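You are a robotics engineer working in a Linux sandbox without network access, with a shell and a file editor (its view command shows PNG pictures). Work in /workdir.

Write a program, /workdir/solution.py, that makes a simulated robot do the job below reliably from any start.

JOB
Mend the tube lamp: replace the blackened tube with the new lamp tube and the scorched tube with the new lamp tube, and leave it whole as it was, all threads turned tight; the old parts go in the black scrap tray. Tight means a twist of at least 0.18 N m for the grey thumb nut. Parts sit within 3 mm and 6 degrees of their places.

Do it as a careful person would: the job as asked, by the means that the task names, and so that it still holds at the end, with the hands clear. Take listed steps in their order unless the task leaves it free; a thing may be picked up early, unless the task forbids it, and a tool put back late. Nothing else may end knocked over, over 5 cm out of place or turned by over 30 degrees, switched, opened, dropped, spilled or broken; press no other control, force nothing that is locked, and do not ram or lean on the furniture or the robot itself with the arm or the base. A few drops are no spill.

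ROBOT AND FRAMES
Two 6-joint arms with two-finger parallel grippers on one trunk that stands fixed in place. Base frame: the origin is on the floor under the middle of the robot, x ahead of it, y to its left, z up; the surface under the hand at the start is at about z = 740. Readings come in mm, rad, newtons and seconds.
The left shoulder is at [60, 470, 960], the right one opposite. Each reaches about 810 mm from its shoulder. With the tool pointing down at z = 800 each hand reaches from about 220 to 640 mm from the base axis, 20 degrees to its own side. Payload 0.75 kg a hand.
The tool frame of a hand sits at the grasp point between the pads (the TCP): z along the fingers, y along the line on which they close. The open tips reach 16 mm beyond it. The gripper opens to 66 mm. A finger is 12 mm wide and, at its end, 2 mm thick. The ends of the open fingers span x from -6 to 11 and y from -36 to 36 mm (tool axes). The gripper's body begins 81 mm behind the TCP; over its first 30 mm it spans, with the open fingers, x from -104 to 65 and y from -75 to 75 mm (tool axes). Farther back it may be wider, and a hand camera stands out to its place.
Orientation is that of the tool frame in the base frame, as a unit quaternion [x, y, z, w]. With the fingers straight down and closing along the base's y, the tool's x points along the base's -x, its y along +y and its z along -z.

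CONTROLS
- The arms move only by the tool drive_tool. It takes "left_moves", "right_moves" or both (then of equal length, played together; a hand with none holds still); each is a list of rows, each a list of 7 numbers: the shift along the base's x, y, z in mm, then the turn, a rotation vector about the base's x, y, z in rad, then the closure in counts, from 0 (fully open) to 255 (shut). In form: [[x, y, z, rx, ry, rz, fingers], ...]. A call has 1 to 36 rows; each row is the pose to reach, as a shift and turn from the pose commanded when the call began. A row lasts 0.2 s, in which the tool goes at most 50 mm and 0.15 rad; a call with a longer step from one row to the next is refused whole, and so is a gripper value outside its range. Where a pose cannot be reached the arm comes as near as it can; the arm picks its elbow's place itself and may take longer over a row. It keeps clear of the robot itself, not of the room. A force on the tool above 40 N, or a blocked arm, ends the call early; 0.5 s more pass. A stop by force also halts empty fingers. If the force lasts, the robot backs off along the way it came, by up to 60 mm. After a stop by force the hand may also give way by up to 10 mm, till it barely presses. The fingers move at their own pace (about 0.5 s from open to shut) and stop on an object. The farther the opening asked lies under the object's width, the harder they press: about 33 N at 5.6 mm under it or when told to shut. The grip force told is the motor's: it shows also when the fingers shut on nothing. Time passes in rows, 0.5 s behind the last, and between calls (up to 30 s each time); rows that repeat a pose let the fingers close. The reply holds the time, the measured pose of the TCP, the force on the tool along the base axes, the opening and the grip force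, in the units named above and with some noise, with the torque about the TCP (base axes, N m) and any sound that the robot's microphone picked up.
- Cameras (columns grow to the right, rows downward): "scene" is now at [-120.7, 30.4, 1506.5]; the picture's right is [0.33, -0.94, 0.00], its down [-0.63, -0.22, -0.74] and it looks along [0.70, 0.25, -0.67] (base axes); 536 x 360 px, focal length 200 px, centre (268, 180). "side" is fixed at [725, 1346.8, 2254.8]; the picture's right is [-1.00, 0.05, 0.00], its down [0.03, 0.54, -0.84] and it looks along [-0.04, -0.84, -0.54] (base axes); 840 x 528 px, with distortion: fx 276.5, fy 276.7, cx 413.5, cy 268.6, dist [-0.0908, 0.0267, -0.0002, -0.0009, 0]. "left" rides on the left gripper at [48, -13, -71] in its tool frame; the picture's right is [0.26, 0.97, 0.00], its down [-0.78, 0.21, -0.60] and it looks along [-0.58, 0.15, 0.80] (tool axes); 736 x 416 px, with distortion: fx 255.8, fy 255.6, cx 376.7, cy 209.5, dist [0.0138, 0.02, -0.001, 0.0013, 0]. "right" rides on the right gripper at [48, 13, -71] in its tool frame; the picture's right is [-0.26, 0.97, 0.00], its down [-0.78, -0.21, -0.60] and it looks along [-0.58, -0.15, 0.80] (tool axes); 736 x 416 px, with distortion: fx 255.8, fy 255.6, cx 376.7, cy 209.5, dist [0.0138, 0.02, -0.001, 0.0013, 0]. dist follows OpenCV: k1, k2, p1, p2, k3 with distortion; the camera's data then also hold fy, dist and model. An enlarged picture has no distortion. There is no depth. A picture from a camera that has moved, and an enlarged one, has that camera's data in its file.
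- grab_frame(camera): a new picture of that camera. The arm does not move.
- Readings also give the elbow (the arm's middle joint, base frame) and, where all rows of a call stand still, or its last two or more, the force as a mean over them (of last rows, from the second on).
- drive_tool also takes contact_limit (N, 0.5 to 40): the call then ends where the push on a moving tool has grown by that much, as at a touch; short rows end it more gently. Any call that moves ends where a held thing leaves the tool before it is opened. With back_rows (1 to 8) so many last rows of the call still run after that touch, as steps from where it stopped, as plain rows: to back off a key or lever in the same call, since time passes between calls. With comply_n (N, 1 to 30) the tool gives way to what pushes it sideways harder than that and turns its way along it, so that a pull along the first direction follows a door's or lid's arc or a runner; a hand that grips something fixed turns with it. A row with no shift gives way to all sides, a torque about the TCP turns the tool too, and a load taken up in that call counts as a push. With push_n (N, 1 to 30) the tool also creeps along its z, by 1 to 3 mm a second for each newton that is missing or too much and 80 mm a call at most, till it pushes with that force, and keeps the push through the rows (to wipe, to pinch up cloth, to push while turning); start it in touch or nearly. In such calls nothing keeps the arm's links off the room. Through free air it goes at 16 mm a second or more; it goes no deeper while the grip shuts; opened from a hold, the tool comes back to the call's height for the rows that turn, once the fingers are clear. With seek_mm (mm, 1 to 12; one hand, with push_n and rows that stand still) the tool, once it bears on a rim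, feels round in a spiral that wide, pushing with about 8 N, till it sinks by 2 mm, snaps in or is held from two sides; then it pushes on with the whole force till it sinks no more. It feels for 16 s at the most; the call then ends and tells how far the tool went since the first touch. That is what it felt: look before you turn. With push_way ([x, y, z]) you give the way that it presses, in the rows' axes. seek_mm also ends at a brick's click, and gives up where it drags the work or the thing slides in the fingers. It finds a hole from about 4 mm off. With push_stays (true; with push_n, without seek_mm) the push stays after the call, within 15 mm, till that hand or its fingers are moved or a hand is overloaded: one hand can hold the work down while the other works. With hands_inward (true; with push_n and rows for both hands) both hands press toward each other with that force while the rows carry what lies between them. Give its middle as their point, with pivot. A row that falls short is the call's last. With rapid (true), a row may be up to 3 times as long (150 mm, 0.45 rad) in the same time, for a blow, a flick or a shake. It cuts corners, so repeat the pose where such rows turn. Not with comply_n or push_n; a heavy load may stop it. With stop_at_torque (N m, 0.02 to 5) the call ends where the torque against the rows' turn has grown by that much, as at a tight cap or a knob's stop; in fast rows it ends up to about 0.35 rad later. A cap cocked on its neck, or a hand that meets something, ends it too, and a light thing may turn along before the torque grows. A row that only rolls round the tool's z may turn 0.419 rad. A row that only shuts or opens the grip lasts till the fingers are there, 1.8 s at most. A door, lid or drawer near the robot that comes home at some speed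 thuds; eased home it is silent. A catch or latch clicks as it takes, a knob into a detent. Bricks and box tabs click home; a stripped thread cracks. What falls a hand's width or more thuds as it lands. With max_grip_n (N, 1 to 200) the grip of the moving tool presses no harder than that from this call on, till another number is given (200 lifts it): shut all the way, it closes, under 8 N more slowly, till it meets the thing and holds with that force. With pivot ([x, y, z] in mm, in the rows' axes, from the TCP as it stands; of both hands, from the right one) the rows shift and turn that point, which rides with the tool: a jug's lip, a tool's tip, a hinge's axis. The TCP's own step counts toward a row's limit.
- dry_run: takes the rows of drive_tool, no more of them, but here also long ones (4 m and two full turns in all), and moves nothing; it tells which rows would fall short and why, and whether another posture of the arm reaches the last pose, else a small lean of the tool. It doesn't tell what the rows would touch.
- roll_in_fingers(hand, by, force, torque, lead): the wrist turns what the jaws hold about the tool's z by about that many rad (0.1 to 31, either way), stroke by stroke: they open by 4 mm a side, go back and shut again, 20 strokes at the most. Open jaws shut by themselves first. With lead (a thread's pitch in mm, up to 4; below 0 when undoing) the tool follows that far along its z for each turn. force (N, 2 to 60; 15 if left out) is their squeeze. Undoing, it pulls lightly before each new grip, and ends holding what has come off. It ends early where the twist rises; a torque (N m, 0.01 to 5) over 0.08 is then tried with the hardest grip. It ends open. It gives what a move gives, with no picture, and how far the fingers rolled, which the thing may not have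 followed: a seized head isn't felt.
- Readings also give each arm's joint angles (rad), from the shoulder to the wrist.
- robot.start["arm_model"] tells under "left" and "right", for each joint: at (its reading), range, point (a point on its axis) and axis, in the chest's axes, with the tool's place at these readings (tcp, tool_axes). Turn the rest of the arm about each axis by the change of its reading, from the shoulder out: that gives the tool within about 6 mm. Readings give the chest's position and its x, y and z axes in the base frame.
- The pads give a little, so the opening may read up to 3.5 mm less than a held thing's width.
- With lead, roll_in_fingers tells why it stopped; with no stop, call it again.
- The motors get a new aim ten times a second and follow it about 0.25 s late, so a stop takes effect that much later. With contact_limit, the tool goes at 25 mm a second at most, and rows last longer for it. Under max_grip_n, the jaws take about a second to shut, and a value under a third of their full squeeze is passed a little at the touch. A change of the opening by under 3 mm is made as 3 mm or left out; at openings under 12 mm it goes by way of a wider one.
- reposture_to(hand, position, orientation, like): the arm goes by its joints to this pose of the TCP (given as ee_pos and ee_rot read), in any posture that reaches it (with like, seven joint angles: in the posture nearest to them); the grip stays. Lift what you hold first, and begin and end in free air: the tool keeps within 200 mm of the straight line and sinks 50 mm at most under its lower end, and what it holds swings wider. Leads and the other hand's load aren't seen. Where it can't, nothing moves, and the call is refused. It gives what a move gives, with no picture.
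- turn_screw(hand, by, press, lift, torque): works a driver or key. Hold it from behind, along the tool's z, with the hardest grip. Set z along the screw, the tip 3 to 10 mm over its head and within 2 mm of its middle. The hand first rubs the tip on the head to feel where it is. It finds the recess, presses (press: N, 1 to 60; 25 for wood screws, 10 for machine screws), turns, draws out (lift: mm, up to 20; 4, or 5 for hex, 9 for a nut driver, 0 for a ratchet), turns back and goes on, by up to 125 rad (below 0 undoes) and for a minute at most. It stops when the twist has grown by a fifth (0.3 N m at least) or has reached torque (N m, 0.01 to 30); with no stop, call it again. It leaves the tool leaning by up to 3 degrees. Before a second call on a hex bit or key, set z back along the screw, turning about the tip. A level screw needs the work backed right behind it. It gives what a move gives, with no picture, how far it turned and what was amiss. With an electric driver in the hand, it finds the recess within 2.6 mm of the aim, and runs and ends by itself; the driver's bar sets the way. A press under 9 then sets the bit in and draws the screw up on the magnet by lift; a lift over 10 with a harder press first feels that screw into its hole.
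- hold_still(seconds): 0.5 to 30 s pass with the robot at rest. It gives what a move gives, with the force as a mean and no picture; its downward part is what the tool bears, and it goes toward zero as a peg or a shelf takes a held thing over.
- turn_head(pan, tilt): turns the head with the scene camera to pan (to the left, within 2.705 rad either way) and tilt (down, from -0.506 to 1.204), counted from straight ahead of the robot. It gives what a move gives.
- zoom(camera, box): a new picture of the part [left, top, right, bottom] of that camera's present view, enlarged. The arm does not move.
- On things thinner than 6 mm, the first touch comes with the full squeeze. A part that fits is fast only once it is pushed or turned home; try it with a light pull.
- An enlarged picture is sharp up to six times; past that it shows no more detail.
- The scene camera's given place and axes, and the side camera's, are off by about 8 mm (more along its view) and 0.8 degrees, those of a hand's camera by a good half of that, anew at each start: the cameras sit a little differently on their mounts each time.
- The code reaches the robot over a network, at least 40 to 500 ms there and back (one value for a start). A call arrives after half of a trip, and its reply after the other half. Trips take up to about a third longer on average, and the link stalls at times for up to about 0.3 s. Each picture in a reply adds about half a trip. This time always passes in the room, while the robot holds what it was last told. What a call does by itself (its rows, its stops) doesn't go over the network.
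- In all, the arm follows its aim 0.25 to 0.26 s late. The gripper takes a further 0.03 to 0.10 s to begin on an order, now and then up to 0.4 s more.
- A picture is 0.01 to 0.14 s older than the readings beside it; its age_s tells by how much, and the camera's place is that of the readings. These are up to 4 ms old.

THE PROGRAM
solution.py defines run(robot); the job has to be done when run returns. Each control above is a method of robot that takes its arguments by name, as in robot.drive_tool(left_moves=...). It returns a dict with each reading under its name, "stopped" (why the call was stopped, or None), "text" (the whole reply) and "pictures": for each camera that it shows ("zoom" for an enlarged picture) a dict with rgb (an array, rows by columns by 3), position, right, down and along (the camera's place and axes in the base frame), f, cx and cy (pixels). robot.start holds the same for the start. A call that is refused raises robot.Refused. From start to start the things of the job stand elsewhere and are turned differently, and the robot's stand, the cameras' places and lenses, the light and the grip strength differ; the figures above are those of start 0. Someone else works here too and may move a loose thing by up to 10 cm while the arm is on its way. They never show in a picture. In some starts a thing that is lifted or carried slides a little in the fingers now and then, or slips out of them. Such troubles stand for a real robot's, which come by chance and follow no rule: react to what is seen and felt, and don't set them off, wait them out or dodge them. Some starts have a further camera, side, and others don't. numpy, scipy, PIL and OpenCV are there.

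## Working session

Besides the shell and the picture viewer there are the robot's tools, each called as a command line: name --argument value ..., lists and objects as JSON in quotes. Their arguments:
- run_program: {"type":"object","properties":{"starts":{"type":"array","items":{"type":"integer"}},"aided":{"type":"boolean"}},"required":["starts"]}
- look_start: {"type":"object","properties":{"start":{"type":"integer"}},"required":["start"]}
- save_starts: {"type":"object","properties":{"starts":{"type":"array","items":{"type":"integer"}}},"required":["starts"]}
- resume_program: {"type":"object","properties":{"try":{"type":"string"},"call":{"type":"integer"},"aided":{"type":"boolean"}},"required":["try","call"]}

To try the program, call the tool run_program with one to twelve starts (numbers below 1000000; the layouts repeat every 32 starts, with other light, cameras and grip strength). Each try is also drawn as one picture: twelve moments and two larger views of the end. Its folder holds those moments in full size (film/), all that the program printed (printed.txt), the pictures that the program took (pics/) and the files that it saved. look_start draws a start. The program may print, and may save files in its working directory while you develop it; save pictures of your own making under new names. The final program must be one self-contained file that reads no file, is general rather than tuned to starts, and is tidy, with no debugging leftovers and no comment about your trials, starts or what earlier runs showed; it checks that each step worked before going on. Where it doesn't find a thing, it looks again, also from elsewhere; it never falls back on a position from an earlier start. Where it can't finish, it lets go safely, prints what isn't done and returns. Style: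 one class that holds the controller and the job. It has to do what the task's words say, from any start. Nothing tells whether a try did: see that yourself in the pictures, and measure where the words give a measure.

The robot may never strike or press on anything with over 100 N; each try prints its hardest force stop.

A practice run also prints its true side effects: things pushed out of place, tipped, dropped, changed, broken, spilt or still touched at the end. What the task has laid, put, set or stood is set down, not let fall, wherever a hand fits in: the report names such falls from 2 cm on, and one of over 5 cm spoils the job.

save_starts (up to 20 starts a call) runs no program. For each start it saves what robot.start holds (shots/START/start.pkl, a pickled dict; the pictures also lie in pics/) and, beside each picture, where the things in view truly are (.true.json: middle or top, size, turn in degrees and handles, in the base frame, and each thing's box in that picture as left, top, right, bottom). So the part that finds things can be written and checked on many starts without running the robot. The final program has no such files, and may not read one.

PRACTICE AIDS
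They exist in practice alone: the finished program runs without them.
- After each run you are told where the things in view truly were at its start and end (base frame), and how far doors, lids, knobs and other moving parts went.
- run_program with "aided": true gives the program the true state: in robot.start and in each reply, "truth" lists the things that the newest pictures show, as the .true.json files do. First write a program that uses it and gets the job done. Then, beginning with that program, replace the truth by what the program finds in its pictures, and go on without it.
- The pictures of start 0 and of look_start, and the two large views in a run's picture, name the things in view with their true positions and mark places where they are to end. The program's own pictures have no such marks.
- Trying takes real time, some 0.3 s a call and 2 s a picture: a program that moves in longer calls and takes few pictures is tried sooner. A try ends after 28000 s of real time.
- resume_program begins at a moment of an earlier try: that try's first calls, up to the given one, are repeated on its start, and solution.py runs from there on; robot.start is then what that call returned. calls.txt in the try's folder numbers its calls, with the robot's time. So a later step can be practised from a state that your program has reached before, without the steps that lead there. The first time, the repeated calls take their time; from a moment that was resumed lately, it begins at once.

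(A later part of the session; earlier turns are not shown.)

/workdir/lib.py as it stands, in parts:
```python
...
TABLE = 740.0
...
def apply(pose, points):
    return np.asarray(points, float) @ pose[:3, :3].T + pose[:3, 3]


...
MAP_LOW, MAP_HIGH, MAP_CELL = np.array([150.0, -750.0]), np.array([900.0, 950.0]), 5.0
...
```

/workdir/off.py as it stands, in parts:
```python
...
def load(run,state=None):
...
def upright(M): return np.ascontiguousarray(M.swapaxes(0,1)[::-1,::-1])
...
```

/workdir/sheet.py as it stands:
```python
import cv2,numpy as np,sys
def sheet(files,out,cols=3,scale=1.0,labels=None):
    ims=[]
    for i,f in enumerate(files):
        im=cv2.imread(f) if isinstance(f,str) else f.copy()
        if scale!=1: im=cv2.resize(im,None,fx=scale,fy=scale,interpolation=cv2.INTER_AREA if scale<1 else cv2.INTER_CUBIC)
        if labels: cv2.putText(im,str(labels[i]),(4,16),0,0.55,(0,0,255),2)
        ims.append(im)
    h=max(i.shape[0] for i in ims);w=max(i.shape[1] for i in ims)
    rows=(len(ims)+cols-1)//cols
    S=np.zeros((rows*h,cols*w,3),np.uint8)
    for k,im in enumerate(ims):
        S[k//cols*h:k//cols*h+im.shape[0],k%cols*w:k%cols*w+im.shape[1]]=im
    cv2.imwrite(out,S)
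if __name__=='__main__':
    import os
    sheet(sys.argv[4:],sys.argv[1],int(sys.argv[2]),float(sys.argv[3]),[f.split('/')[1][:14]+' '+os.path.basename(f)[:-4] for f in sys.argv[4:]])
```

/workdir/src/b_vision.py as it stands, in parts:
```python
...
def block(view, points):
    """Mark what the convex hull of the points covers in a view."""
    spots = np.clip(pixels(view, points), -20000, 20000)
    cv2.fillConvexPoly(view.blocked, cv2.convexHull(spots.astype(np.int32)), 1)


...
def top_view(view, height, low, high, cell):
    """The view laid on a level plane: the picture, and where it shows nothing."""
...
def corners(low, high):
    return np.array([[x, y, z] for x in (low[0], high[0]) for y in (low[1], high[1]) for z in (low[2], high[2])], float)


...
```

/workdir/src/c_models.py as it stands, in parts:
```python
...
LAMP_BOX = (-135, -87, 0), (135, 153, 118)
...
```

```bash
cd /workdir && for d in runs/025_*; do echo == $d; grep -v '^  \[' $d/out.txt; grep -c 'share 0.[7-9]' $d/out.txt; done; ls runs/025_start33 runs/025_start33/pics | head -40
```

```text
== runs/025_start33
left camera [ 50.17 -12.86 -74.5 ] 0.9934984029186518
right camera [ 48.45  13.69 -73.48] 0.9999999999999998
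[(11, 0.41), (57, 0.61), (34, 0.54), (15, 0.43), (116, 0.86), (31, 0.52), (126, 0.79), (43, 0.54), (26, 0.54), (81, 0.81), (-11, 0.37), (-4, 0.39), (112, 0.81), (28, 0.5), (166, 0.89), (-5, 0.4)]
[ 2.66  0.63 -0.39 -6.6  -2.47 -0.32] [-0.71  0.02 -0.31  1.69 -0.54  3.55] [383.12  65.54] -88.05470815432473 18 [0.91 1.12 0.55 0.83 0.52 0.43]
CHECKPOINT survey 60 92.8
14
== runs/025_start37
left camera [ 48.8  -16.1  -70.85] 0.9946789482364802
right camera [ 52.17  11.99 -78.56] 0.9983263800483821
[(86, 0.77), (-1, 0.4), (97, 0.85), (-15, 0.34), (99, 0.74), (5, 0.41), (159, 0.91), (2, 0.42), (19, 0.52), (19, 0.54), (-9, 0.37), (-6, 0.41), (107, 0.83), (103, 0.83), (150, 0.88), (15, 0.46)]
[-1.31 -0.36  0.59  3.47 -0.66 -2.02] [ 0.49  0.27 -0.47 -1.73 -0.23 -3.83] [416.17  99.37] -71.56879286843822 21 [0.98 0.97 0.58 0.8  0.58 0.62]
CHECKPOINT survey 60 83.0
14
== runs/025_start39
left camera [ 52.73 -14.88 -78.13] 0.9968524503487911
right camera [ 53.43  11.66 -66.39] 0.9861693852908568
[(75, 0.76), (-4, 0.38), (-28, 0.3), (-17, 0.35), (71, 0.75), (-3, 0.4), (114, 0.81), (17, 0.5), (111, 0.87), (12, 0.44), (123, 0.85), (31, 0.48), (143, 0.83), (0, 0.38), (130, 0.78), (2, 0.41)]
[-1.01 -0.13 -0.03  2.52 -0.19  2.01] [-0.31  0.11 -0.16  0.97 -0.18 -0.65] [431.21 -77.7 ] -88.5171730970318 19 [1.25 1.09 0.54 1.07 0.56 0.33]
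CHECKPOINT survey 60 100.1
13
== runs/025_start41
left camera [ 50.41 -15.07 -68.45] 0.9981067114042692
right camera [ 57.6   10.44 -79.25] 0.9957964395585377
[(127, 0.87), (36, 0.55), (91, 0.71), (34, 0.52), (138, 0.85), (24, 0.49), (161, 0.94), (31, 0.47), (21, 0.49), (19, 0.49), (10, 0.43), (-14, 0.32), (54, 0.71), (21, 0.5), (78, 0.73), (61, 0.63)]
[-0.31 -0.29  0.49 -1.16 -0.86 -2.85] [-0.63 -0.15  0.1   3.1  -2.37  2.32] [491.17 285.07] -103.68947552367469 17 [1.23 0.47 0.26 0.48 0.71 0.3 ]
CHECKPOINT survey 60 83.9
13
== runs/025_start45
left camera [ 51.45 -16.64 -70.05] 0.9950257092795839
right camera [ 45.85  14.27 -63.87] 0.9954258870091316
[(135, 0.99), (31, 0.49), (4, 0.42), (29, 0.49), (102, 0.82), (101, 0.82), (127, 0.82), (127, 0.83), (76, 0.75), (0, 0.4), (32, 0.5), (7, 0.42), (131, 0.88), (32, 0.53), (196, 0.93), (11, 0.45)]
[-2.12 -0.1   0.08  3.99  2.23  0.29] [-0.57  0.27 -0.29  1.53  1.23 -1.59] [384.58  25.52] -78.65644035815355 21 [0.92 0.87 0.4  0.65 0.5  0.37]
CHECKPOINT survey 60 85.3
14
== runs/025_start48
left camera [ 45.7  -12.49 -64.54] 0.9915550050209608
right camera [ 49.07   7.35 -69.68] 1.0000000000000002
[(16, 0.43), (14, 0.45), (43, 0.58), (20, 0.48), (148, 0.83), (-8, 0.39), (148, 0.83), (20, 0.49), (45, 0.74), (21, 0.5), (18, 0.5), (-35, 0.31), (120, 0.87), (24, 0.51), (166, 0.9), (4, 0.41)]
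[-0.79  0.03 -0.3   0.93  1.97  2.14] [ 0.82  0.49 -0.7  -1.67  0.13 -1.1 ] [403.21 131.37] -124.6501314942056 17 [1.06 1.06 0.59 0.43 0.51 0.24]
CHECKPOINT survey 60 110.9
13
== runs/025_start52
left camera [ 53.23 -11.24 -65.76] 0.9930207731295682
right camera [ 46.6   10.59 -73.21] 0.9971111563181881
[(168, 0.97), (167, 0.97), (166, 0.88), (-9, 0.4), (188, 0.95), (107, 0.73), (44, 0.51), (36, 0.5), (29, 0.53), (-39, 0.25), (-15, 0.33), (22, 0.51), (40, 0.59), (34, 0.53), (-23, 0.33), (24, 0.62)]
[-0.42 -0.33  0.42  0.7   0.21 -0.24] [ 0.9   0.96 -0.82 -2.77  0.23  0.46] [403.67 364.85] -83.15850083799336 19 [1.26 0.66 0.41 1.03 0.91 0.68]
CHECKPOINT survey 60 96.3
14
== runs/025_start58
left camera [ 50.2  -14.34 -74.55] 0.9928347832669107
right camera [ 52.48  14.62 -69.86] 0.9923362532288494
[(82, 0.78), (93, 0.81), (-30, 0.3), (11, 0.42), (70, 0.69), (43, 0.57), (143, 0.84), (22, 0.48), (14, 0.44), (14, 0.5), (5, 0.41), (17, 0.48), (107, 0.81), (38, 0.55), (158, 0.85), (15, 0.43)]
[ 0.26 -0.13  0.57 -3.    2.17  3.88] [ 1.2   0.36 -0.9  -0.7  -0.77 -1.5 ] [434.41  63.92] -67.3163643407094 19 [1.   1.36 0.57 0.65 0.71 0.37]
CHECKPOINT survey 60 81.3
14
== runs/025_start60
left camera [ 47.24 -13.29 -67.16] 0.9937853189335534
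right camera [ 47.39  10.75 -74.54] 0.9910251690667821
[(48, 0.58), (20, 0.45), (68, 0.7), (97, 0.81), (142, 0.85), (141, 0.85), (178, 0.93), (38, 0.52), (37, 0.55), (19, 0.51), (31, 0.54), (22, 0.49), (19, 0.47), (40, 0.58), (161, 0.9), (52, 0.59)]
[-0.93  0.27 -0.27 -0.16  3.02 -1.06] [ 1.2   0.56 -0.83 -1.31 -0.97  2.04] [435.45  82.68] -34.93693112659588 19 [1.1  0.95 0.41 0.8  0.5  0.28]
CHECKPOINT survey 60 79.9
14
== runs/025_start62
left camera [ 44.07 -10.18 -65.76] 0.9929304613824094
right camera [ 46.75  10.78 -68.18] 0.9938813033131355
[(-3, 0.36), (-3, 0.4), (76, 0.73), (107, 0.93), (115, 0.78), (16, 0.47), (138, 0.88), (-21, 0.34), (19, 0.49), (-34, 0.29), (1, 0.38), (108, 0.86), (113, 0.79), (6, 0.43), (134, 0.8), (38, 0.51)]
[ 0.52  0.49 -0.83 -0.44  0.5   1.21] [ 0.15  0.5  -0.72 -1.35  1.38 -0.61] [456.13  44.92] -42.11982364960283 21 [0.81 0.99 0.5  0.53 0.71 0.34]
CHECKPOINT survey 60 81.3
12
runs/025_start33:
calls.txt
d0032_cal.jpg
d0034_cal.jpg
d0036_cal.jpg
d0038_cal.jpg
d0040_cal.jpg
d0042_cal.jpg
d0044_cal.jpg
d0047_cal.jpg
d0049_cal.jpg
d0051_cal.jpg
d0053_cal.jpg
d0055_cal.jpg
d0057_cal.jpg
d0059_cal.jpg
film
film.png
log.pkl
out.txt
pics
printed.txt
solution.py
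state_survey.pkl

runs/025_start33/pics:
000_left.json
000_left.png
000_right.json
000_right.png
000_scene.json
000_scene.png
000_side.json
000_side.png
005_left.json
005_left.png
007_left.json
007_left.png
009_left.json
009_left.png
```

```bash
cd /workdir && cat > t9.py <<'EOF'
from off import *
import sys
ims=[]
for s in (33,37,41,48,52,58,60,62,39,45):
    V,S=load(f'025_start{s}','survey')
    acc=[];
    for v in V:
        block(v, apply(S['lamp'], corners(*LAMP_BOX)))
        im,bl=top_view(v,TABLE,MAP_LOW,MAP_HIGH,MAP_CELL)
        acc.append(np.where(bl[...,None],np.nan,im))
    import warnings; warnings.simplefilter('ignore')
    M=np.nan_to_num(np.nanmedian(np.array(acc),0)).astype(np.uint8)
    M=upright(M)[...,::-1].copy(); M=cv2.resize(M,None,fx=2,fy=2); cv2.putText(M,str(s),(5,20),0,.6,(0,0,255),2)
    ims.append(M)
cv2.imwrite('v/a.png',np.vstack([np.hstack(ims[i:i+2]) for i in range(0,10,2)]))
EOF
./py t9.py
```

```text
(no output)
```

View /workdir/v/a.png

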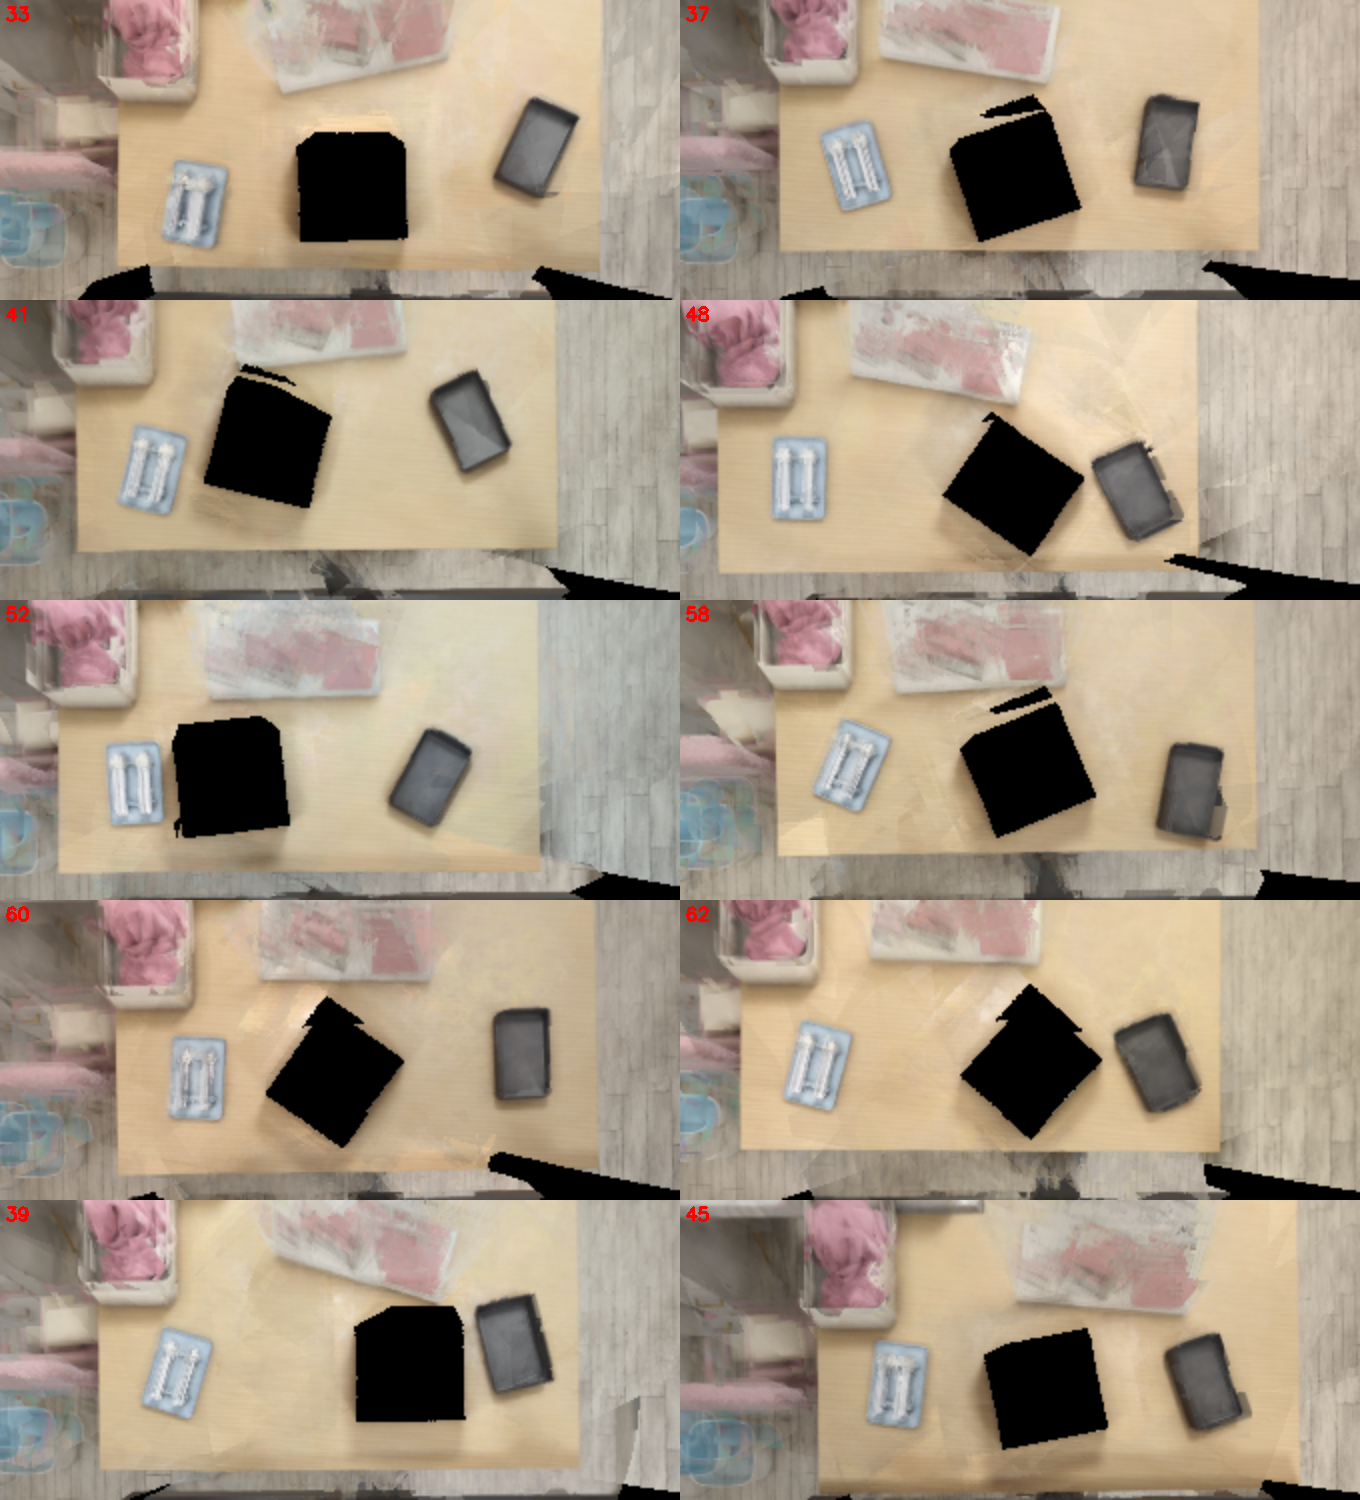

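run_program --starts '[0,2,3,4,6,8,10,11,12,14,15]'

```text
start 0: the program ran to its end; ended at 83 s after 60 calls; force stops 0; side effects: none; picture: runs/026_start0/film.png
truly, at the start (base frame, mm): tube lamp middle [444.0, 79.0, 799.0], turned -109.0 degrees; lamp hood middle [413.0, 90.0, 851.0], turned -109.0 degrees; lamp tube middle [414.0, 632.0, 762.0], turned -89.0 degrees; lamp tube middle [415.0, 574.0, 762.0], turned -89.0 degrees; grey thumb nut middle [452.0, 205.0, 855.0], turned -109.0 degrees; grey thumb nut middle [374.0, -26.0, 855.0], turned -109.0 degrees; black scrap tray top [550.0, -220.0, 744.0], turned -63.0 degrees; black scrap tray middle [550.0, -220.0, 755.0], turned -63.0 degrees; blue tube tray middle [418.0, 603.0, 752.0], turned -89.0 degrees; tube lamp leaflet middle [823.0, 193.0, 873.0], turned -110.0 degrees
truly, at the end (base frame, mm): tube lamp middle [444.0, 79.0, 799.0], turned -109.0 degrees; lamp hood middle [413.0, 90.0, 851.0], turned -109.0 degrees; lamp tube middle [414.0, 632.0, 762.0], turned -89.0 degrees; lamp tube middle [415.0, 574.0, 762.0], turned -89.0 degrees; grey thumb nut middle [452.0, 205.0, 855.0], turned -109.0 degrees; grey thumb nut middle [374.0, -26.0, 855.0], turned -109.0 degrees; black scrap tray top [550.0, -220.0, 744.0], turned -63.0 degrees; blue tube tray middle [418.0, 603.0, 752.0], turned -89.0 degrees

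start 2: the program ran to its end; ended at 79 s after 60 calls; force stops 0; side effects: none; picture: runs/026_start2/film.png
truly, at the start (base frame, mm): tube lamp middle [377.0, 173.0, 799.0], turned -93.0 degrees; lamp hood middle [345.0, 174.0, 851.0], turned -93.0 degrees; lamp tube middle [398.0, 477.0, 762.0], turned -90.0 degrees; lamp tube middle [398.0, 419.0, 762.0], turned -90.0 degrees; grey thumb nut middle [351.0, 296.0, 855.0], turned -93.0 degrees; grey thumb nut middle [338.0, 52.0, 855.0], turned -93.0 degrees; black scrap tray top [423.0, -295.0, 744.0], turned -120.0 degrees; blue tube tray middle [401.0, 448.0, 752.0], turned -90.0 degrees; black scrap tray middle [423.0, -295.0, 755.0], turned -120.0 degrees; pink staff t-shirt middle [733.0, 546.0, 789.0], its own corners (two of the hem, then the upper outer ends) [[858.0, 552.0, 753.0], [722.0, 549.0, 745.0], [835.0, 621.0, 745.0], [808.0, 484.0, 745.0]], the middle of its top edge [597.0, 577.0, 746.0], 12% lying open; tube lamp leaflet middle [680.0, 130.0, 873.0], turned -86.0 degrees; shirt basket middle [725.0, 550.0, 775.0], turned -90.0 degrees
truly, at the end (base frame, mm): tube lamp middle [377.0, 173.0, 799.0], turned -93.0 degrees; lamp hood middle [345.0, 174.0, 851.0], turned -93.0 degrees; lamp tube middle [398.0, 477.0, 762.0], turned -90.0 degrees; lamp tube middle [398.0, 419.0, 762.0], turned -90.0 degrees; grey thumb nut middle [351.0, 296.0, 855.0], turned -93.0 degrees; grey thumb nut middle [338.0, 52.0, 855.0], turned -93.0 degrees; black scrap tray top [423.0, -295.0, 744.0], turned -120.0 degrees; blue tube tray middle [401.0, 448.0, 752.0], turned -90.0 degrees; black scrap tray middle [423.0, -295.0, 755.0], turned -120.0 degrees

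start 3: the program ran to its end; ended at 89 s after 60 calls; force stops 0; side effects: none; picture: runs/026_start3/film.png
truly, at the start (base frame, mm): tube lamp middle [409.0, -81.0, 799.0], turned -96.0 degrees; lamp hood middle [376.0, -77.0, 851.0], turned -96.0 degrees; lamp tube middle [342.0, 474.0, 762.0], turned -80.0 degrees; lamp tube middle [353.0, 417.0, 762.0], turned -80.0 degrees; grey thumb nut middle [388.0, 44.0, 855.0], turned -96.0 degrees; grey thumb nut middle [364.0, -199.0, 855.0], turned -96.0 degrees; black scrap tray top [473.0, -378.0, 744.0], turned -75.0 degrees; black scrap tray middle [473.0, -378.0, 755.0], turned -75.0 degrees
truly, at the end (base frame, mm): tube lamp middle [409.0, -81.0, 799.0], turned -96.0 degrees; lamp hood middle [376.0, -77.0, 851.0], turned -96.0 degrees; lamp tube middle [342.0, 474.0, 762.0], turned -80.0 degrees; lamp tube middle [353.0, 417.0, 762.0], turned -80.0 degrees; grey thumb nut middle [388.0, 44.0, 855.0], turned -96.0 degrees; grey thumb nut middle [364.0, -199.0, 855.0], turned -96.0 degrees; black scrap tray top [473.0, -378.0, 744.0], turned -75.0 degrees; blue tube tray middle [351.0, 446.0, 752.0], turned -80.0 degrees; black scrap tray middle [473.0, -378.0, 755.0], turned -75.0 degrees

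start 4: the program ran to its end; ended at 80 s after 60 calls; force stops 0; side effects: none; picture: runs/026_start4/film.png
truly, at the start (base frame, mm): tube lamp middle [420.0, 34.0, 799.0], turned -89.0 degrees; lamp hood middle [387.0, 33.0, 851.0], turned -89.0 degrees; lamp tube middle [443.0, 624.0, 762.0], turned -122.0 degrees; lamp tube middle [412.0, 575.0, 762.0], turned -122.0 degrees; grey thumb nut middle [384.0, 155.0, 855.0], turned -89.0 degrees; grey thumb nut middle [389.0, -89.0, 855.0], turned -89.0 degrees; black scrap tray top [484.0, -189.0, 744.0], turned -91.0 degrees; black scrap tray middle [484.0, -189.0, 755.0], turned -91.0 degrees
truly, at the end (base frame, mm): tube lamp middle [420.0, 34.0, 799.0], turned -89.0 degrees; lamp hood middle [387.0, 33.0, 851.0], turned -89.0 degrees; lamp tube middle [443.0, 624.0, 762.0], turned -122.0 degrees; lamp tube middle [412.0, 575.0, 762.0], turned -122.0 degrees; grey thumb nut middle [384.0, 155.0, 855.0], turned -89.0 degrees; black scrap tray top [484.0, -189.0, 744.0], turned -91.0 degrees; blue tube tray middle [431.0, 598.0, 752.0], turned -122.0 degrees

start 6: the program ran to its end; ended at 90 s after 60 calls; force stops 0; side effects: none; picture: runs/026_start6/film.png
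truly, at the start (base frame, mm): tube lamp middle [410.0, 55.0, 799.0], turned -92.0 degrees; lamp hood middle [378.0, 56.0, 851.0], turned -92.0 degrees; lamp tube middle [425.0, 581.0, 762.0], turned -95.0 degrees; lamp tube middle [419.0, 523.0, 762.0], turned -95.0 degrees; grey thumb nut middle [381.0, 178.0, 855.0], turned -92.0 degrees; grey thumb nut middle [374.0, -66.0, 855.0], turned -92.0 degrees; black scrap tray top [454.0, -285.0, 744.0], turned -119.0 degrees; black scrap tray middle [454.0, -285.0, 755.0], turned -119.0 degrees; tube lamp leaflet middle [788.0, 173.0, 873.0], turned -80.0 degrees
truly, at the end (base frame, mm): tube lamp middle [410.0, 55.0, 799.0], turned -92.0 degrees; lamp hood middle [378.0, 56.0, 851.0], turned -92.0 degrees; lamp tube middle [425.0, 581.0, 762.0], turned -95.0 degrees; lamp tube middle [419.0, 523.0, 762.0], turned -95.0 degrees; grey thumb nut middle [381.0, 178.0, 855.0], turned -92.0 degrees; grey thumb nut middle [374.0, -66.0, 855.0], turned -92.0 degrees; black scrap tray top [454.0, -285.0, 744.0], turned -119.0 degrees; blue tube tray middle [426.0, 551.0, 752.0], turned -95.0 degrees; black scrap tray middle [454.0, -285.0, 755.0], turned -119.0 degrees

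start 8: the program ran to its end; ended at 85 s after 60 calls; force stops 0; side effects: none; picture: runs/026_start8/film.png
truly, at the start (base frame, mm): tube lamp middle [380.0, -16.0, 799.0], turned -89.0 degrees; lamp hood middle [347.0, -16.0, 851.0], turned -89.0 degrees; lamp tube middle [428.0, 580.0, 762.0], turned -86.0 degrees; lamp tube middle [433.0, 522.0, 762.0], turned -86.0 degrees; grey thumb nut middle [346.0, 106.0, 855.0], turned -89.0 degrees; grey thumb nut middle [349.0, -138.0, 855.0], turned -89.0 degrees; black scrap tray top [501.0, -245.0, 744.0], turned -89.0 degrees; black scrap tray middle [501.0, -245.0, 755.0], turned -89.0 degrees
truly, at the end (base frame, mm): tube lamp middle [380.0, -16.0, 799.0], turned -89.0 degrees; lamp hood middle [347.0, -16.0, 851.0], turned -89.0 degrees; lamp tube middle [428.0, 580.0, 762.0], turned -86.0 degrees; lamp tube middle [433.0, 522.0, 762.0], turned -86.0 degrees; grey thumb nut middle [346.0, 106.0, 855.0], turned -89.0 degrees; grey thumb nut middle [349.0, -138.0, 855.0], turned -89.0 degrees; black scrap tray top [501.0, -245.0, 744.0], turned -89.0 degrees; blue tube tray middle [434.0, 551.0, 752.0], turned -86.0 degrees

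start 10: the program ran to its end; ended at 104 s after 60 calls; force stops 0; side effects: none; picture: runs/026_start10/film.png
truly, at the start (base frame, mm): tube lamp middle [442.0, 81.0, 799.0], turned -94.0 degrees; lamp hood middle [409.0, 84.0, 851.0], turned -94.0 degrees; lamp tube middle [384.0, 483.0, 762.0], turned -95.0 degrees; lamp tube middle [378.0, 425.0, 762.0], turned -95.0 degrees; grey thumb nut middle [419.0, 206.0, 855.0], turned -94.0 degrees; grey thumb nut middle [400.0, -38.0, 855.0], turned -94.0 degrees; black scrap tray top [446.0, -346.0, 744.0], turned -121.0 degrees; blue tube tray middle [385.0, 454.0, 752.0], turned -95.0 degrees; tube lamp leaflet middle [760.0, 78.0, 873.0], turned -78.0 degrees; black scrap tray middle [446.0, -346.0, 755.0], turned -121.0 degrees
truly, at the end (base frame, mm): tube lamp middle [442.0, 81.0, 799.0], turned -94.0 degrees; lamp hood middle [409.0, 84.0, 851.0], turned -94.0 degrees; lamp tube middle [384.0, 483.0, 762.0], turned -95.0 degrees; lamp tube middle [378.0, 425.0, 762.0], turned -95.0 degrees; grey thumb nut middle [419.0, 206.0, 855.0], turned -94.0 degrees; grey thumb nut middle [400.0, -38.0, 855.0], turned -94.0 degrees; black scrap tray top [446.0, -346.0, 744.0], turned -121.0 degrees; blue tube tray middle [385.0, 454.0, 752.0], turned -95.0 degrees; black scrap tray middle [446.0, -346.0, 755.0], turned -121.0 degrees

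start 11: the program ran to its end; ended at 86 s after 60 calls; force stops 0; side effects: none; picture: runs/026_start11/film.png
truly, at the start (base frame, mm): tube lamp middle [465.0, 119.0, 799.0], turned -142.0 degrees; lamp hood middle [444.0, 145.0, 851.0], turned -142.0 degrees; lamp tube middle [525.0, 524.0, 762.0], turned -104.0 degrees; lamp tube middle [510.0, 468.0, 762.0], turned -104.0 degrees; grey thumb nut middle [541.0, 220.0, 855.0], turned -142.0 degrees; grey thumb nut middle [348.0, 70.0, 855.0], turned -142.0 degrees; black scrap tray top [532.0, -279.0, 744.0], turned -103.0 degrees; black scrap tray middle [532.0, -279.0, 755.0], turned -103.0 degrees; blue tube tray middle [521.0, 495.0, 752.0], turned -104.0 degrees
truly, at the end (base frame, mm): tube lamp middle [465.0, 119.0, 799.0], turned -142.0 degrees; lamp hood middle [444.0, 145.0, 851.0], turned -142.0 degrees; lamp tube middle [525.0, 524.0, 762.0], turned -104.0 degrees; lamp tube middle [510.0, 468.0, 762.0], turned -104.0 degrees; grey thumb nut middle [541.0, 220.0, 855.0], turned -142.0 degrees; grey thumb nut middle [348.0, 70.0, 855.0], turned -142.0 degrees; black scrap tray top [532.0, -279.0, 744.0], turned -103.0 degrees; blue tube tray middle [521.0, 495.0, 752.0], turned -104.0 degrees

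start 12: the program ran to its end; ended at 94 s after 60 calls; force stops 0; side effects: none; picture: runs/026_start12/film.png
truly, at the start (base frame, mm): tube lamp middle [452.0, 67.0, 799.0], turned -101.0 degrees; lamp hood middle [420.0, 73.0, 851.0], turned -101.0 degrees; lamp tube middle [356.0, 536.0, 762.0], turned -105.0 degrees; lamp tube middle [341.0, 479.0, 762.0], turned -105.0 degrees; grey thumb nut middle [443.0, 193.0, 855.0], turned -101.0 degrees; grey thumb nut middle [397.0, -47.0, 855.0], turned -101.0 degrees; black scrap tray top [462.0, -279.0, 744.0], turned -77.0 degrees; black scrap tray middle [462.0, -279.0, 755.0], turned -77.0 degrees
truly, at the end (base frame, mm): tube lamp middle [452.0, 67.0, 799.0], turned -101.0 degrees; lamp hood middle [420.0, 73.0, 851.0], turned -101.0 degrees; lamp tube middle [356.0, 536.0, 762.0], turned -105.0 degrees; lamp tube middle [341.0, 479.0, 762.0], turned -105.0 degrees; grey thumb nut middle [443.0, 193.0, 855.0], turned -101.0 degrees; grey thumb nut middle [397.0, -47.0, 855.0], turned -101.0 degrees; black scrap tray top [462.0, -279.0, 744.0], turned -77.0 degrees; blue tube tray middle [352.0, 507.0, 752.0], turned -105.0 degrees; black scrap tray middle [462.0, -279.0, 755.0], turned -77.0 degrees

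start 14: the program ran to its end; ended at 90 s after 60 calls; force stops 0; side effects: none; picture: runs/026_start14/film.png
truly, at the start (base frame, mm): tube lamp middle [487.0, 156.0, 799.0], turned -85.0 degrees; lamp hood middle [454.0, 153.0, 851.0], turned -85.0 degrees; lamp tube middle [440.0, 623.0, 762.0], turned -65.0 degrees; lamp tube middle [464.0, 571.0, 762.0], turned -65.0 degrees; grey thumb nut middle [444.0, 275.0, 855.0], turned -85.0 degrees; grey thumb nut middle [464.0, 31.0, 855.0], turned -85.0 degrees; black scrap tray top [385.0, -227.0, 744.0], turned -79.0 degrees; black scrap tray middle [385.0, -227.0, 755.0], turned -79.0 degrees
truly, at the end (base frame, mm): tube lamp middle [487.0, 156.0, 799.0], turned -85.0 degrees; lamp hood middle [454.0, 153.0, 851.0], turned -85.0 degrees; lamp tube middle [440.0, 623.0, 762.0], turned -65.0 degrees; lamp tube middle [464.0, 571.0, 762.0], turned -65.0 degrees; grey thumb nut middle [444.0, 275.0, 855.0], turned -85.0 degrees; grey thumb nut middle [464.0, 31.0, 855.0], turned -85.0 degrees; black scrap tray top [385.0, -227.0, 744.0], turned -79.0 degrees; blue tube tray middle [455.0, 599.0, 752.0], turned -65.0 degrees

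start 15: the program ran to its end; ended at 92 s after 60 calls; force stops 0; side effects: none; picture: runs/026_start15/film.png
truly, at the start (base frame, mm): tube lamp middle [432.0, 109.0, 799.0], turned -106.0 degrees; lamp hood middle [400.0, 118.0, 851.0], turned -106.0 degrees; lamp tube middle [413.0, 574.0, 762.0], turned -97.0 degrees; lamp tube middle [406.0, 516.0, 762.0], turned -97.0 degrees; grey thumb nut middle [434.0, 235.0, 855.0], turned -106.0 degrees; grey thumb nut middle [365.0, 1.0, 855.0], turned -106.0 degrees; black scrap tray top [486.0, -213.0, 744.0], turned -66.0 degrees; black scrap tray middle [486.0, -213.0, 755.0], turned -66.0 degrees
truly, at the end (base frame, mm): tube lamp middle [432.0, 109.0, 799.0], turned -106.0 degrees; lamp hood middle [400.0, 118.0, 851.0], turned -106.0 degrees; lamp tube middle [413.0, 574.0, 762.0], turned -97.0 degrees; lamp tube middle [406.0, 516.0, 762.0], turned -97.0 degrees; grey thumb nut middle [434.0, 235.0, 855.0], turned -106.0 degrees; grey thumb nut middle [365.0, 1.0, 855.0], turned -106.0 degrees; black scrap tray top [486.0, -213.0, 744.0], turned -66.0 degrees; blue tube tray middle [413.0, 545.0, 752.0], turned -97.0 degrees
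```

```bash
cd /workdir && ls runs | tail -12 && for d in runs/026_*; do echo == $d $(grep -c 'share 0.[7-9]' $d/out.txt); grep -B1 CHECKPOINT $d/out.txt | head -1; done
```

```text
025_start62
026_start0
026_start10
026_start11
026_start12
026_start14
026_start15
026_start2
026_start3
026_start4
026_start6
026_start8
== runs/026_start0 12
[ 0.81  0.24 -0.49 -0.02 -2.06 -0.17] [-1.41  0.43 -0.37  0.5   2.31  0.35] [417.45  83.94] -109.56606138252933 19 [1.   0.93 0.52 0.43 0.3  0.42]
== runs/026_start10 13
[ 0.26 -0.3   0.76 -1.88  0.08 -1.56] [-0.32  0.26 -0.35  1.45  0.16 -1.35] [408.13  86.98] -93.94673234687185 18 [0.76 1.16 0.64 0.96 0.83 0.46]
== runs/026_start11 14
[-1.32 -0.39  0.33  3.84  0.37  1.47] [-0.76 -0.21 -0.09  1.58  1.57 -1.5 ] [442.52 143.24] -142.34565447607451 22 [0.94 0.77 0.66 0.76 0.94 0.45]
== runs/026_start12 14
[-0.41  0.21 -0.4   3.07 -1.08  1.31] [-0.07  0.42 -0.44 -2.6   2.57 -3.93] [421.29  65.94] -101.70729825269808 20 [1.09 1.36 0.58 0.95 0.83 0.46]
== runs/026_start14 14
[ 1.31  0.7  -0.97 -1.3  -2.38  0.56] [ 0.11  0.58 -0.59 -3.11  1.11 -4.78] [460.42 146.44] -86.19065021105696 20 [1.16 0.71 0.49 0.6  0.49 0.43]
== runs/026_start15 14
[ 0.33 -0.13  0.18 -0.96 -1.66  1.25] [-0.79  0.22 -0.22  1.44 -0.4  -1.54] [404.47 118.67] -106.72552956664101 22 [0.86 1.11 0.74 0.68 0.63 0.42]
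== runs/026_start2 14
[ 0.53  0.21 -0.03 -0.25 -1.57  7.65] [-0.38 -0.79  0.67 -1.22  1.61  1.38] [348.67 171.37] -93.74367695895673 18 [0.86 0.88 0.34 0.75 1.34 0.39]
== runs/026_start3 14
[-0.88 -0.2   0.38  2.18  0.84  0.7 ] [-0.55 -0.05  0.15  1.03  1.07  0.72] [373.14 -77.78] -95.90217964294663 22 [1.   0.71 0.55 0.67 0.91 0.4 ]
== runs/026_start4 14
[-0.62 -0.17  0.35  0.44  0.41 -3.07] [-0.09  0.22 -0.38  1.    0.07 -3.06] [385.85  35.87] -88.75002152900005 20 [1.08 1.37 0.6  0.91 0.63 0.27]
== runs/026_start6 14
[-0.58  0.03 -0.08  1.57 -1.66 -1.07] [ 0.05  0.91 -1.03 -1.44 -0.27 -1.85] [384.04  54.81] -91.7746495877517 19 [0.81 0.97 0.45 0.63 1.02 0.59]
== runs/026_start8 14
[-1.52  0.17 -0.06  1.89  0.25 -3.18] [-0.24  0.35 -0.17  1.17 -2.71 -2.66] [354.27 -13.64] -88.45349949114262 21 [0.81 1.33 0.46 0.78 0.55 0.35]
```

run_program --starts '[17,18,19,21,22,23,24,25,27,29,31]' --aided true

```text
start 17: the program ran to its end; ended at 99 s after 60 calls; force stops 0; side effects: none; picture: runs/027_start17/film.png
truly, at the start (base frame, mm): tube lamp middle [492.0, 152.0, 799.0], turned -77.0 degrees; lamp hood middle [460.0, 145.0, 851.0], turned -77.0 degrees; lamp tube middle [469.0, 522.0, 762.0], turned -91.0 degrees; lamp tube middle [468.0, 464.0, 762.0], turned -91.0 degrees; grey thumb nut middle [433.0, 264.0, 855.0], turned -77.0 degrees; grey thumb nut middle [488.0, 26.0, 855.0], turned -77.0 degrees; black scrap tray top [392.0, -311.0, 744.0], turned -93.0 degrees; black scrap tray middle [392.0, -311.0, 755.0], turned -93.0 degrees
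truly, at the end (base frame, mm): tube lamp middle [492.0, 152.0, 799.0], turned -77.0 degrees; lamp hood middle [460.0, 145.0, 851.0], turned -77.0 degrees; lamp tube middle [469.0, 522.0, 762.0], turned -91.0 degrees; lamp tube middle [468.0, 464.0, 762.0], turned -91.0 degrees; grey thumb nut middle [433.0, 264.0, 855.0], turned -77.0 degrees; grey thumb nut middle [488.0, 26.0, 855.0], turned -77.0 degrees; black scrap tray top [392.0, -311.0, 744.0], turned -93.0 degrees; blue tube tray middle [472.0, 493.0, 752.0], turned -91.0 degrees; black scrap tray middle [392.0, -311.0, 755.0], turned -93.0 degrees

start 18: the program ran to its end; ended at 85 s after 60 calls; force stops 0; side effects: none; picture: runs/027_start18/film.png
truly, at the start (base frame, mm): tube lamp middle [439.0, 211.0, 799.0], turned -106.0 degrees; lamp hood middle [407.0, 220.0, 851.0], turned -106.0 degrees; lamp tube middle [458.0, 531.0, 762.0], turned -94.0 degrees; lamp tube middle [454.0, 473.0, 762.0], turned -94.0 degrees; grey thumb nut middle [441.0, 338.0, 855.0], turned -106.0 degrees; grey thumb nut middle [374.0, 103.0, 855.0], turned -106.0 degrees; black scrap tray top [393.0, -259.0, 744.0], turned -107.0 degrees; black scrap tray middle [393.0, -259.0, 755.0], turned -107.0 degrees; blue tube tray middle [459.0, 502.0, 752.0], turned -94.0 degrees; tube lamp leaflet middle [733.0, 184.0, 873.0], turned -91.0 degrees
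truly, at the end (base frame, mm): tube lamp middle [439.0, 211.0, 799.0], turned -106.0 degrees; lamp hood middle [407.0, 220.0, 851.0], turned -106.0 degrees; lamp tube middle [458.0, 531.0, 762.0], turned -94.0 degrees; lamp tube middle [454.0, 473.0, 762.0], turned -94.0 degrees; grey thumb nut middle [441.0, 338.0, 855.0], turned -106.0 degrees; grey thumb nut middle [374.0, 103.0, 855.0], turned -106.0 degrees; black scrap tray top [393.0, -259.0, 744.0], turned -107.0 degrees; blue tube tray middle [459.0, 502.0, 752.0], turned -94.0 degrees; black scrap tray middle [393.0, -259.0, 755.0], turned -107.0 degrees

start 19: the program ran to its end; ended at 74 s after 60 calls; force stops 0; side effects: none; picture: runs/027_start19/film.png
truly, at the start (base frame, mm): tube lamp middle [458.0, 93.0, 799.0], turned -118.0 degrees; lamp hood middle [428.0, 108.0, 851.0], turned -118.0 degrees; lamp tube middle [423.0, 583.0, 762.0], turned -106.0 degrees; lamp tube middle [407.0, 527.0, 762.0], turned -106.0 degrees; grey thumb nut middle [485.0, 216.0, 855.0], turned -118.0 degrees; grey thumb nut middle [372.0, 0.0, 855.0], turned -118.0 degrees; black scrap tray top [401.0, -174.0, 744.0], turned -99.0 degrees; black scrap tray middle [401.0, -174.0, 755.0], turned -99.0 degrees
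truly, at the end (base frame, mm): tube lamp middle [458.0, 93.0, 799.0], turned -118.0 degrees; lamp hood middle [428.0, 108.0, 851.0], turned -118.0 degrees; lamp tube middle [423.0, 583.0, 762.0], turned -106.0 degrees; lamp tube middle [407.0, 527.0, 762.0], turned -106.0 degrees; grey thumb nut middle [485.0, 216.0, 855.0], turned -118.0 degrees; grey thumb nut middle [372.0, 0.0, 855.0], turned -118.0 degrees; black scrap tray top [401.0, -174.0, 744.0], turned -99.0 degrees; blue tube tray middle [418.0, 554.0, 752.0], turned -106.0 degrees

start 21: the program ran to its end; ended at 95 s after 60 calls; force stops 0; side effects: none; picture: runs/027_start21/film.png
truly, at the start (base frame, mm): tube lamp middle [407.0, 119.0, 799.0], turned -97.0 degrees; lamp hood middle [374.0, 123.0, 851.0], turned -97.0 degrees; lamp tube middle [458.0, 476.0, 762.0], turned -100.0 degrees; lamp tube middle [448.0, 418.0, 762.0], turned -100.0 degrees; grey thumb nut middle [389.0, 244.0, 855.0], turned -97.0 degrees; grey thumb nut middle [359.0, 2.0, 855.0], turned -97.0 degrees; black scrap tray top [401.0, -345.0, 744.0], turned -50.0 degrees; black scrap tray middle [401.0, -345.0, 755.0], turned -50.0 degrees
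truly, at the end (base frame, mm): tube lamp middle [407.0, 119.0, 799.0], turned -97.0 degrees; lamp hood middle [374.0, 123.0, 851.0], turned -97.0 degrees; lamp tube middle [458.0, 476.0, 762.0], turned -100.0 degrees; lamp tube middle [448.0, 418.0, 762.0], turned -100.0 degrees; grey thumb nut middle [389.0, 244.0, 855.0], turned -97.0 degrees; grey thumb nut middle [359.0, 2.0, 855.0], turned -97.0 degrees; black scrap tray top [401.0, -345.0, 744.0], turned -50.0 degrees; blue tube tray middle [456.0, 446.0, 752.0], turned -100.0 degrees; black scrap tray middle [401.0, -345.0, 755.0], turned -50.0 degrees

start 22: the program ran to its end; ended at 88 s after 60 calls; force stops 0; side effects: none; picture: runs/027_start22/film.png
truly, at the start (base frame, mm): tube lamp middle [464.0, 203.0, 799.0], turned -65.0 degrees; lamp hood middle [434.0, 189.0, 851.0], turned -65.0 degrees; lamp tube middle [404.0, 578.0, 762.0], turned -95.0 degrees; lamp tube middle [399.0, 520.0, 762.0], turned -95.0 degrees; grey thumb nut middle [382.0, 300.0, 855.0], turned -65.0 degrees; grey thumb nut middle [486.0, 79.0, 855.0], turned -65.0 degrees; black scrap tray top [446.0, -193.0, 744.0], turned -107.0 degrees; black scrap tray middle [446.0, -193.0, 755.0], turned -107.0 degrees; blue tube tray middle [405.0, 549.0, 752.0], turned -95.0 degrees; tube lamp leaflet middle [760.0, 251.0, 873.0], turned -92.0 degrees
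truly, at the end (base frame, mm): tube lamp middle [464.0, 203.0, 799.0], turned -65.0 degrees; lamp hood middle [434.0, 189.0, 851.0], turned -65.0 degrees; lamp tube middle [404.0, 578.0, 762.0], turned -95.0 degrees; lamp tube middle [399.0, 520.0, 762.0], turned -95.0 degrees; grey thumb nut middle [382.0, 300.0, 855.0], turned -65.0 degrees; grey thumb nut middle [486.0, 79.0, 855.0], turned -65.0 degrees; black scrap tray top [446.0, -193.0, 744.0], turned -107.0 degrees; blue tube tray middle [405.0, 549.0, 752.0], turned -95.0 degrees

start 23: the program ran to its end; ended at 79 s after 60 calls; force stops 0; side effects: none; picture: runs/027_start23/film.png
truly, at the start (base frame, mm): tube lamp middle [474.0, 180.0, 799.0], turned -137.0 degrees; lamp hood middle [451.0, 204.0, 851.0], turned -137.0 degrees; lamp tube middle [447.0, 528.0, 762.0], turned -107.0 degrees; lamp tube middle [430.0, 473.0, 762.0], turned -107.0 degrees; grey thumb nut middle [541.0, 287.0, 855.0], turned -137.0 degrees; grey thumb nut middle [362.0, 121.0, 855.0], turned -137.0 degrees; black scrap tray top [508.0, -243.0, 744.0], turned -71.0 degrees; black scrap tray middle [508.0, -243.0, 755.0], turned -71.0 degrees
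truly, at the end (base frame, mm): tube lamp middle [474.0, 180.0, 799.0], turned -137.0 degrees; lamp hood middle [451.0, 204.0, 851.0], turned -137.0 degrees; lamp tube middle [447.0, 528.0, 762.0], turned -107.0 degrees; lamp tube middle [430.0, 473.0, 762.0], turned -107.0 degrees; grey thumb nut middle [541.0, 287.0, 855.0], turned -137.0 degrees; grey thumb nut middle [362.0, 121.0, 855.0], turned -137.0 degrees; black scrap tray top [508.0, -243.0, 744.0], turned -71.0 degrees; blue tube tray middle [442.0, 499.0, 752.0], turned -107.0 degrees

start 24: the program ran to its end; ended at 89 s after 60 calls; force stops 0; side effects: none; picture: runs/027_start24/film.png
truly, at the start (base frame, mm): tube lamp middle [423.0, 81.0, 799.0], turned -81.0 degrees; lamp hood middle [391.0, 76.0, 851.0], turned -81.0 degrees; lamp tube middle [365.0, 480.0, 762.0], turned -89.0 degrees; lamp tube middle [365.0, 422.0, 762.0], turned -89.0 degrees; grey thumb nut middle [371.0, 196.0, 855.0], turned -81.0 degrees; grey thumb nut middle [410.0, -44.0, 855.0], turned -81.0 degrees; black scrap tray middle [511.0, -334.0, 755.0], turned -117.0 degrees
truly, at the end (base frame, mm): tube lamp middle [423.0, 81.0, 799.0], turned -81.0 degrees; lamp hood middle [391.0, 76.0, 851.0], turned -81.0 degrees; lamp tube middle [365.0, 480.0, 762.0], turned -89.0 degrees; lamp tube middle [365.0, 422.0, 762.0], turned -89.0 degrees; grey thumb nut middle [371.0, 196.0, 855.0], turned -81.0 degrees; grey thumb nut middle [410.0, -44.0, 855.0], turned -81.0 degrees; black scrap tray top [511.0, -334.0, 744.0], turned -117.0 degrees; blue tube tray middle [369.0, 451.0, 752.0], turned -89.0 degrees

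start 25: the program ran to its end; ended at 77 s after 60 calls; force stops 0; side effects: none; picture: runs/027_start25/film.png
truly, at the start (base frame, mm): tube lamp middle [421.0, 173.0, 799.0], turned -76.0 degrees; lamp hood middle [389.0, 165.0, 851.0], turned -76.0 degrees; lamp tube middle [454.0, 633.0, 762.0], turned -101.0 degrees; lamp tube middle [443.0, 576.0, 762.0], turned -101.0 degrees; grey thumb nut middle [361.0, 284.0, 855.0], turned -76.0 degrees; grey thumb nut middle [418.0, 46.0, 855.0], turned -76.0 degrees; black scrap tray top [417.0, -136.0, 744.0], turned -104.0 degrees; black scrap tray middle [417.0, -136.0, 755.0], turned -104.0 degrees; tube lamp leaflet middle [730.0, 159.0, 873.0], turned -103.0 degrees
truly, at the end (base frame, mm): tube lamp middle [421.0, 173.0, 799.0], turned -76.0 degrees; lamp hood middle [389.0, 165.0, 851.0], turned -76.0 degrees; lamp tube middle [454.0, 633.0, 762.0], turned -101.0 degrees; lamp tube middle [443.0, 576.0, 762.0], turned -101.0 degrees; grey thumb nut middle [361.0, 284.0, 855.0], turned -76.0 degrees; grey thumb nut middle [418.0, 46.0, 855.0], turned -76.0 degrees; black scrap tray top [417.0, -136.0, 744.0], turned -104.0 degrees; blue tube tray middle [452.0, 604.0, 752.0], turned -101.0 degrees

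start 27: the program ran to its end; ended at 86 s after 60 calls; force stops 0; side effects: none; picture: runs/027_start27/film.png
truly, at the start (base frame, mm): tube lamp middle [462.0, 141.0, 799.0], turned -48.0 degrees; lamp hood middle [438.0, 119.0, 851.0], turned -48.0 degrees; lamp tube middle [491.0, 520.0, 762.0], turned -89.0 degrees; lamp tube middle [492.0, 462.0, 762.0], turned -89.0 degrees; grey thumb nut middle [355.0, 209.0, 855.0], turned -48.0 degrees; grey thumb nut middle [520.0, 29.0, 855.0], turned -48.0 degrees; black scrap tray top [533.0, -261.0, 744.0], turned -58.0 degrees; black scrap tray middle [533.0, -261.0, 755.0], turned -58.0 degrees; blue tube tray middle [495.0, 491.0, 752.0], turned -89.0 degrees
truly, at the end (base frame, mm): tube lamp middle [462.0, 141.0, 799.0], turned -48.0 degrees; lamp hood middle [438.0, 119.0, 851.0], turned -48.0 degrees; lamp tube middle [491.0, 520.0, 762.0], turned -89.0 degrees; lamp tube middle [492.0, 462.0, 762.0], turned -89.0 degrees; grey thumb nut middle [355.0, 209.0, 855.0], turned -48.0 degrees; grey thumb nut middle [520.0, 29.0, 855.0], turned -48.0 degrees; black scrap tray top [533.0, -261.0, 744.0], turned -58.0 degrees; blue tube tray middle [495.0, 491.0, 752.0], turned -89.0 degrees

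start 29: the program ran to its end; ended at 82 s after 60 calls; force stops 0; side effects: none; picture: runs/027_start29/film.png
truly, at the start (base frame, mm): tube lamp middle [474.0, 156.0, 799.0], turned -56.0 degrees; lamp hood middle [447.0, 137.0, 851.0], turned -56.0 degrees; lamp tube middle [511.0, 474.0, 762.0], turned -102.0 degrees; lamp tube middle [500.0, 417.0, 762.0], turned -102.0 degrees; grey thumb nut middle [379.0, 239.0, 855.0], turned -56.0 degrees; grey thumb nut middle [514.0, 36.0, 855.0], turned -56.0 degrees; black scrap tray top [539.0, -336.0, 744.0], turned -123.0 degrees; blue tube tray middle [509.0, 445.0, 752.0], turned -102.0 degrees; black scrap tray middle [539.0, -336.0, 755.0], turned -123.0 degrees
truly, at the end (base frame, mm): tube lamp middle [474.0, 156.0, 799.0], turned -56.0 degrees; lamp hood middle [447.0, 137.0, 851.0], turned -56.0 degrees; lamp tube middle [511.0, 474.0, 762.0], turned -102.0 degrees; lamp tube middle [500.0, 417.0, 762.0], turned -102.0 degrees; grey thumb nut middle [379.0, 239.0, 855.0], turned -56.0 degrees; grey thumb nut middle [514.0, 36.0, 855.0], turned -56.0 degrees; black scrap tray top [539.0, -336.0, 744.0], turned -123.0 degrees; blue tube tray middle [509.0, 445.0, 752.0], turned -102.0 degrees

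start 31: the program ran to its end; ended at 93 s after 60 calls; force stops 0; side effects: none; picture: runs/027_start31/film.png
truly, at the start (base frame, mm): tube lamp middle [431.0, 17.0, 799.0], turned -98.0 degrees; lamp hood middle [398.0, 22.0, 851.0], turned -98.0 degrees; lamp tube middle [459.0, 372.0, 762.0], turned -102.0 degrees; lamp tube middle [447.0, 315.0, 762.0], turned -102.0 degrees; grey thumb nut middle [415.0, 143.0, 855.0], turned -98.0 degrees; grey thumb nut middle [381.0, -99.0, 855.0], turned -98.0 degrees; black scrap tray top [372.0, -457.0, 744.0], turned -92.0 degrees; blue tube tray middle [456.0, 343.0, 752.0], turned -102.0 degrees
truly, at the end (base frame, mm): tube lamp middle [431.0, 17.0, 799.0], turned -98.0 degrees; lamp hood middle [398.0, 22.0, 851.0], turned -98.0 degrees; lamp tube middle [459.0, 372.0, 762.0], turned -102.0 degrees; lamp tube middle [447.0, 315.0, 762.0], turned -102.0 degrees; grey thumb nut middle [415.0, 143.0, 855.0], turned -98.0 degrees; grey thumb nut middle [381.0, -99.0, 855.0], turned -98.0 degrees; black scrap tray top [372.0, -457.0, 744.0], turned -92.0 degrees; black scrap tray middle [372.0, -457.0, 755.0], turned -92.0 degrees; blue tube tray middle [456.0, 343.0, 752.0], turned -102.0 degrees
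```

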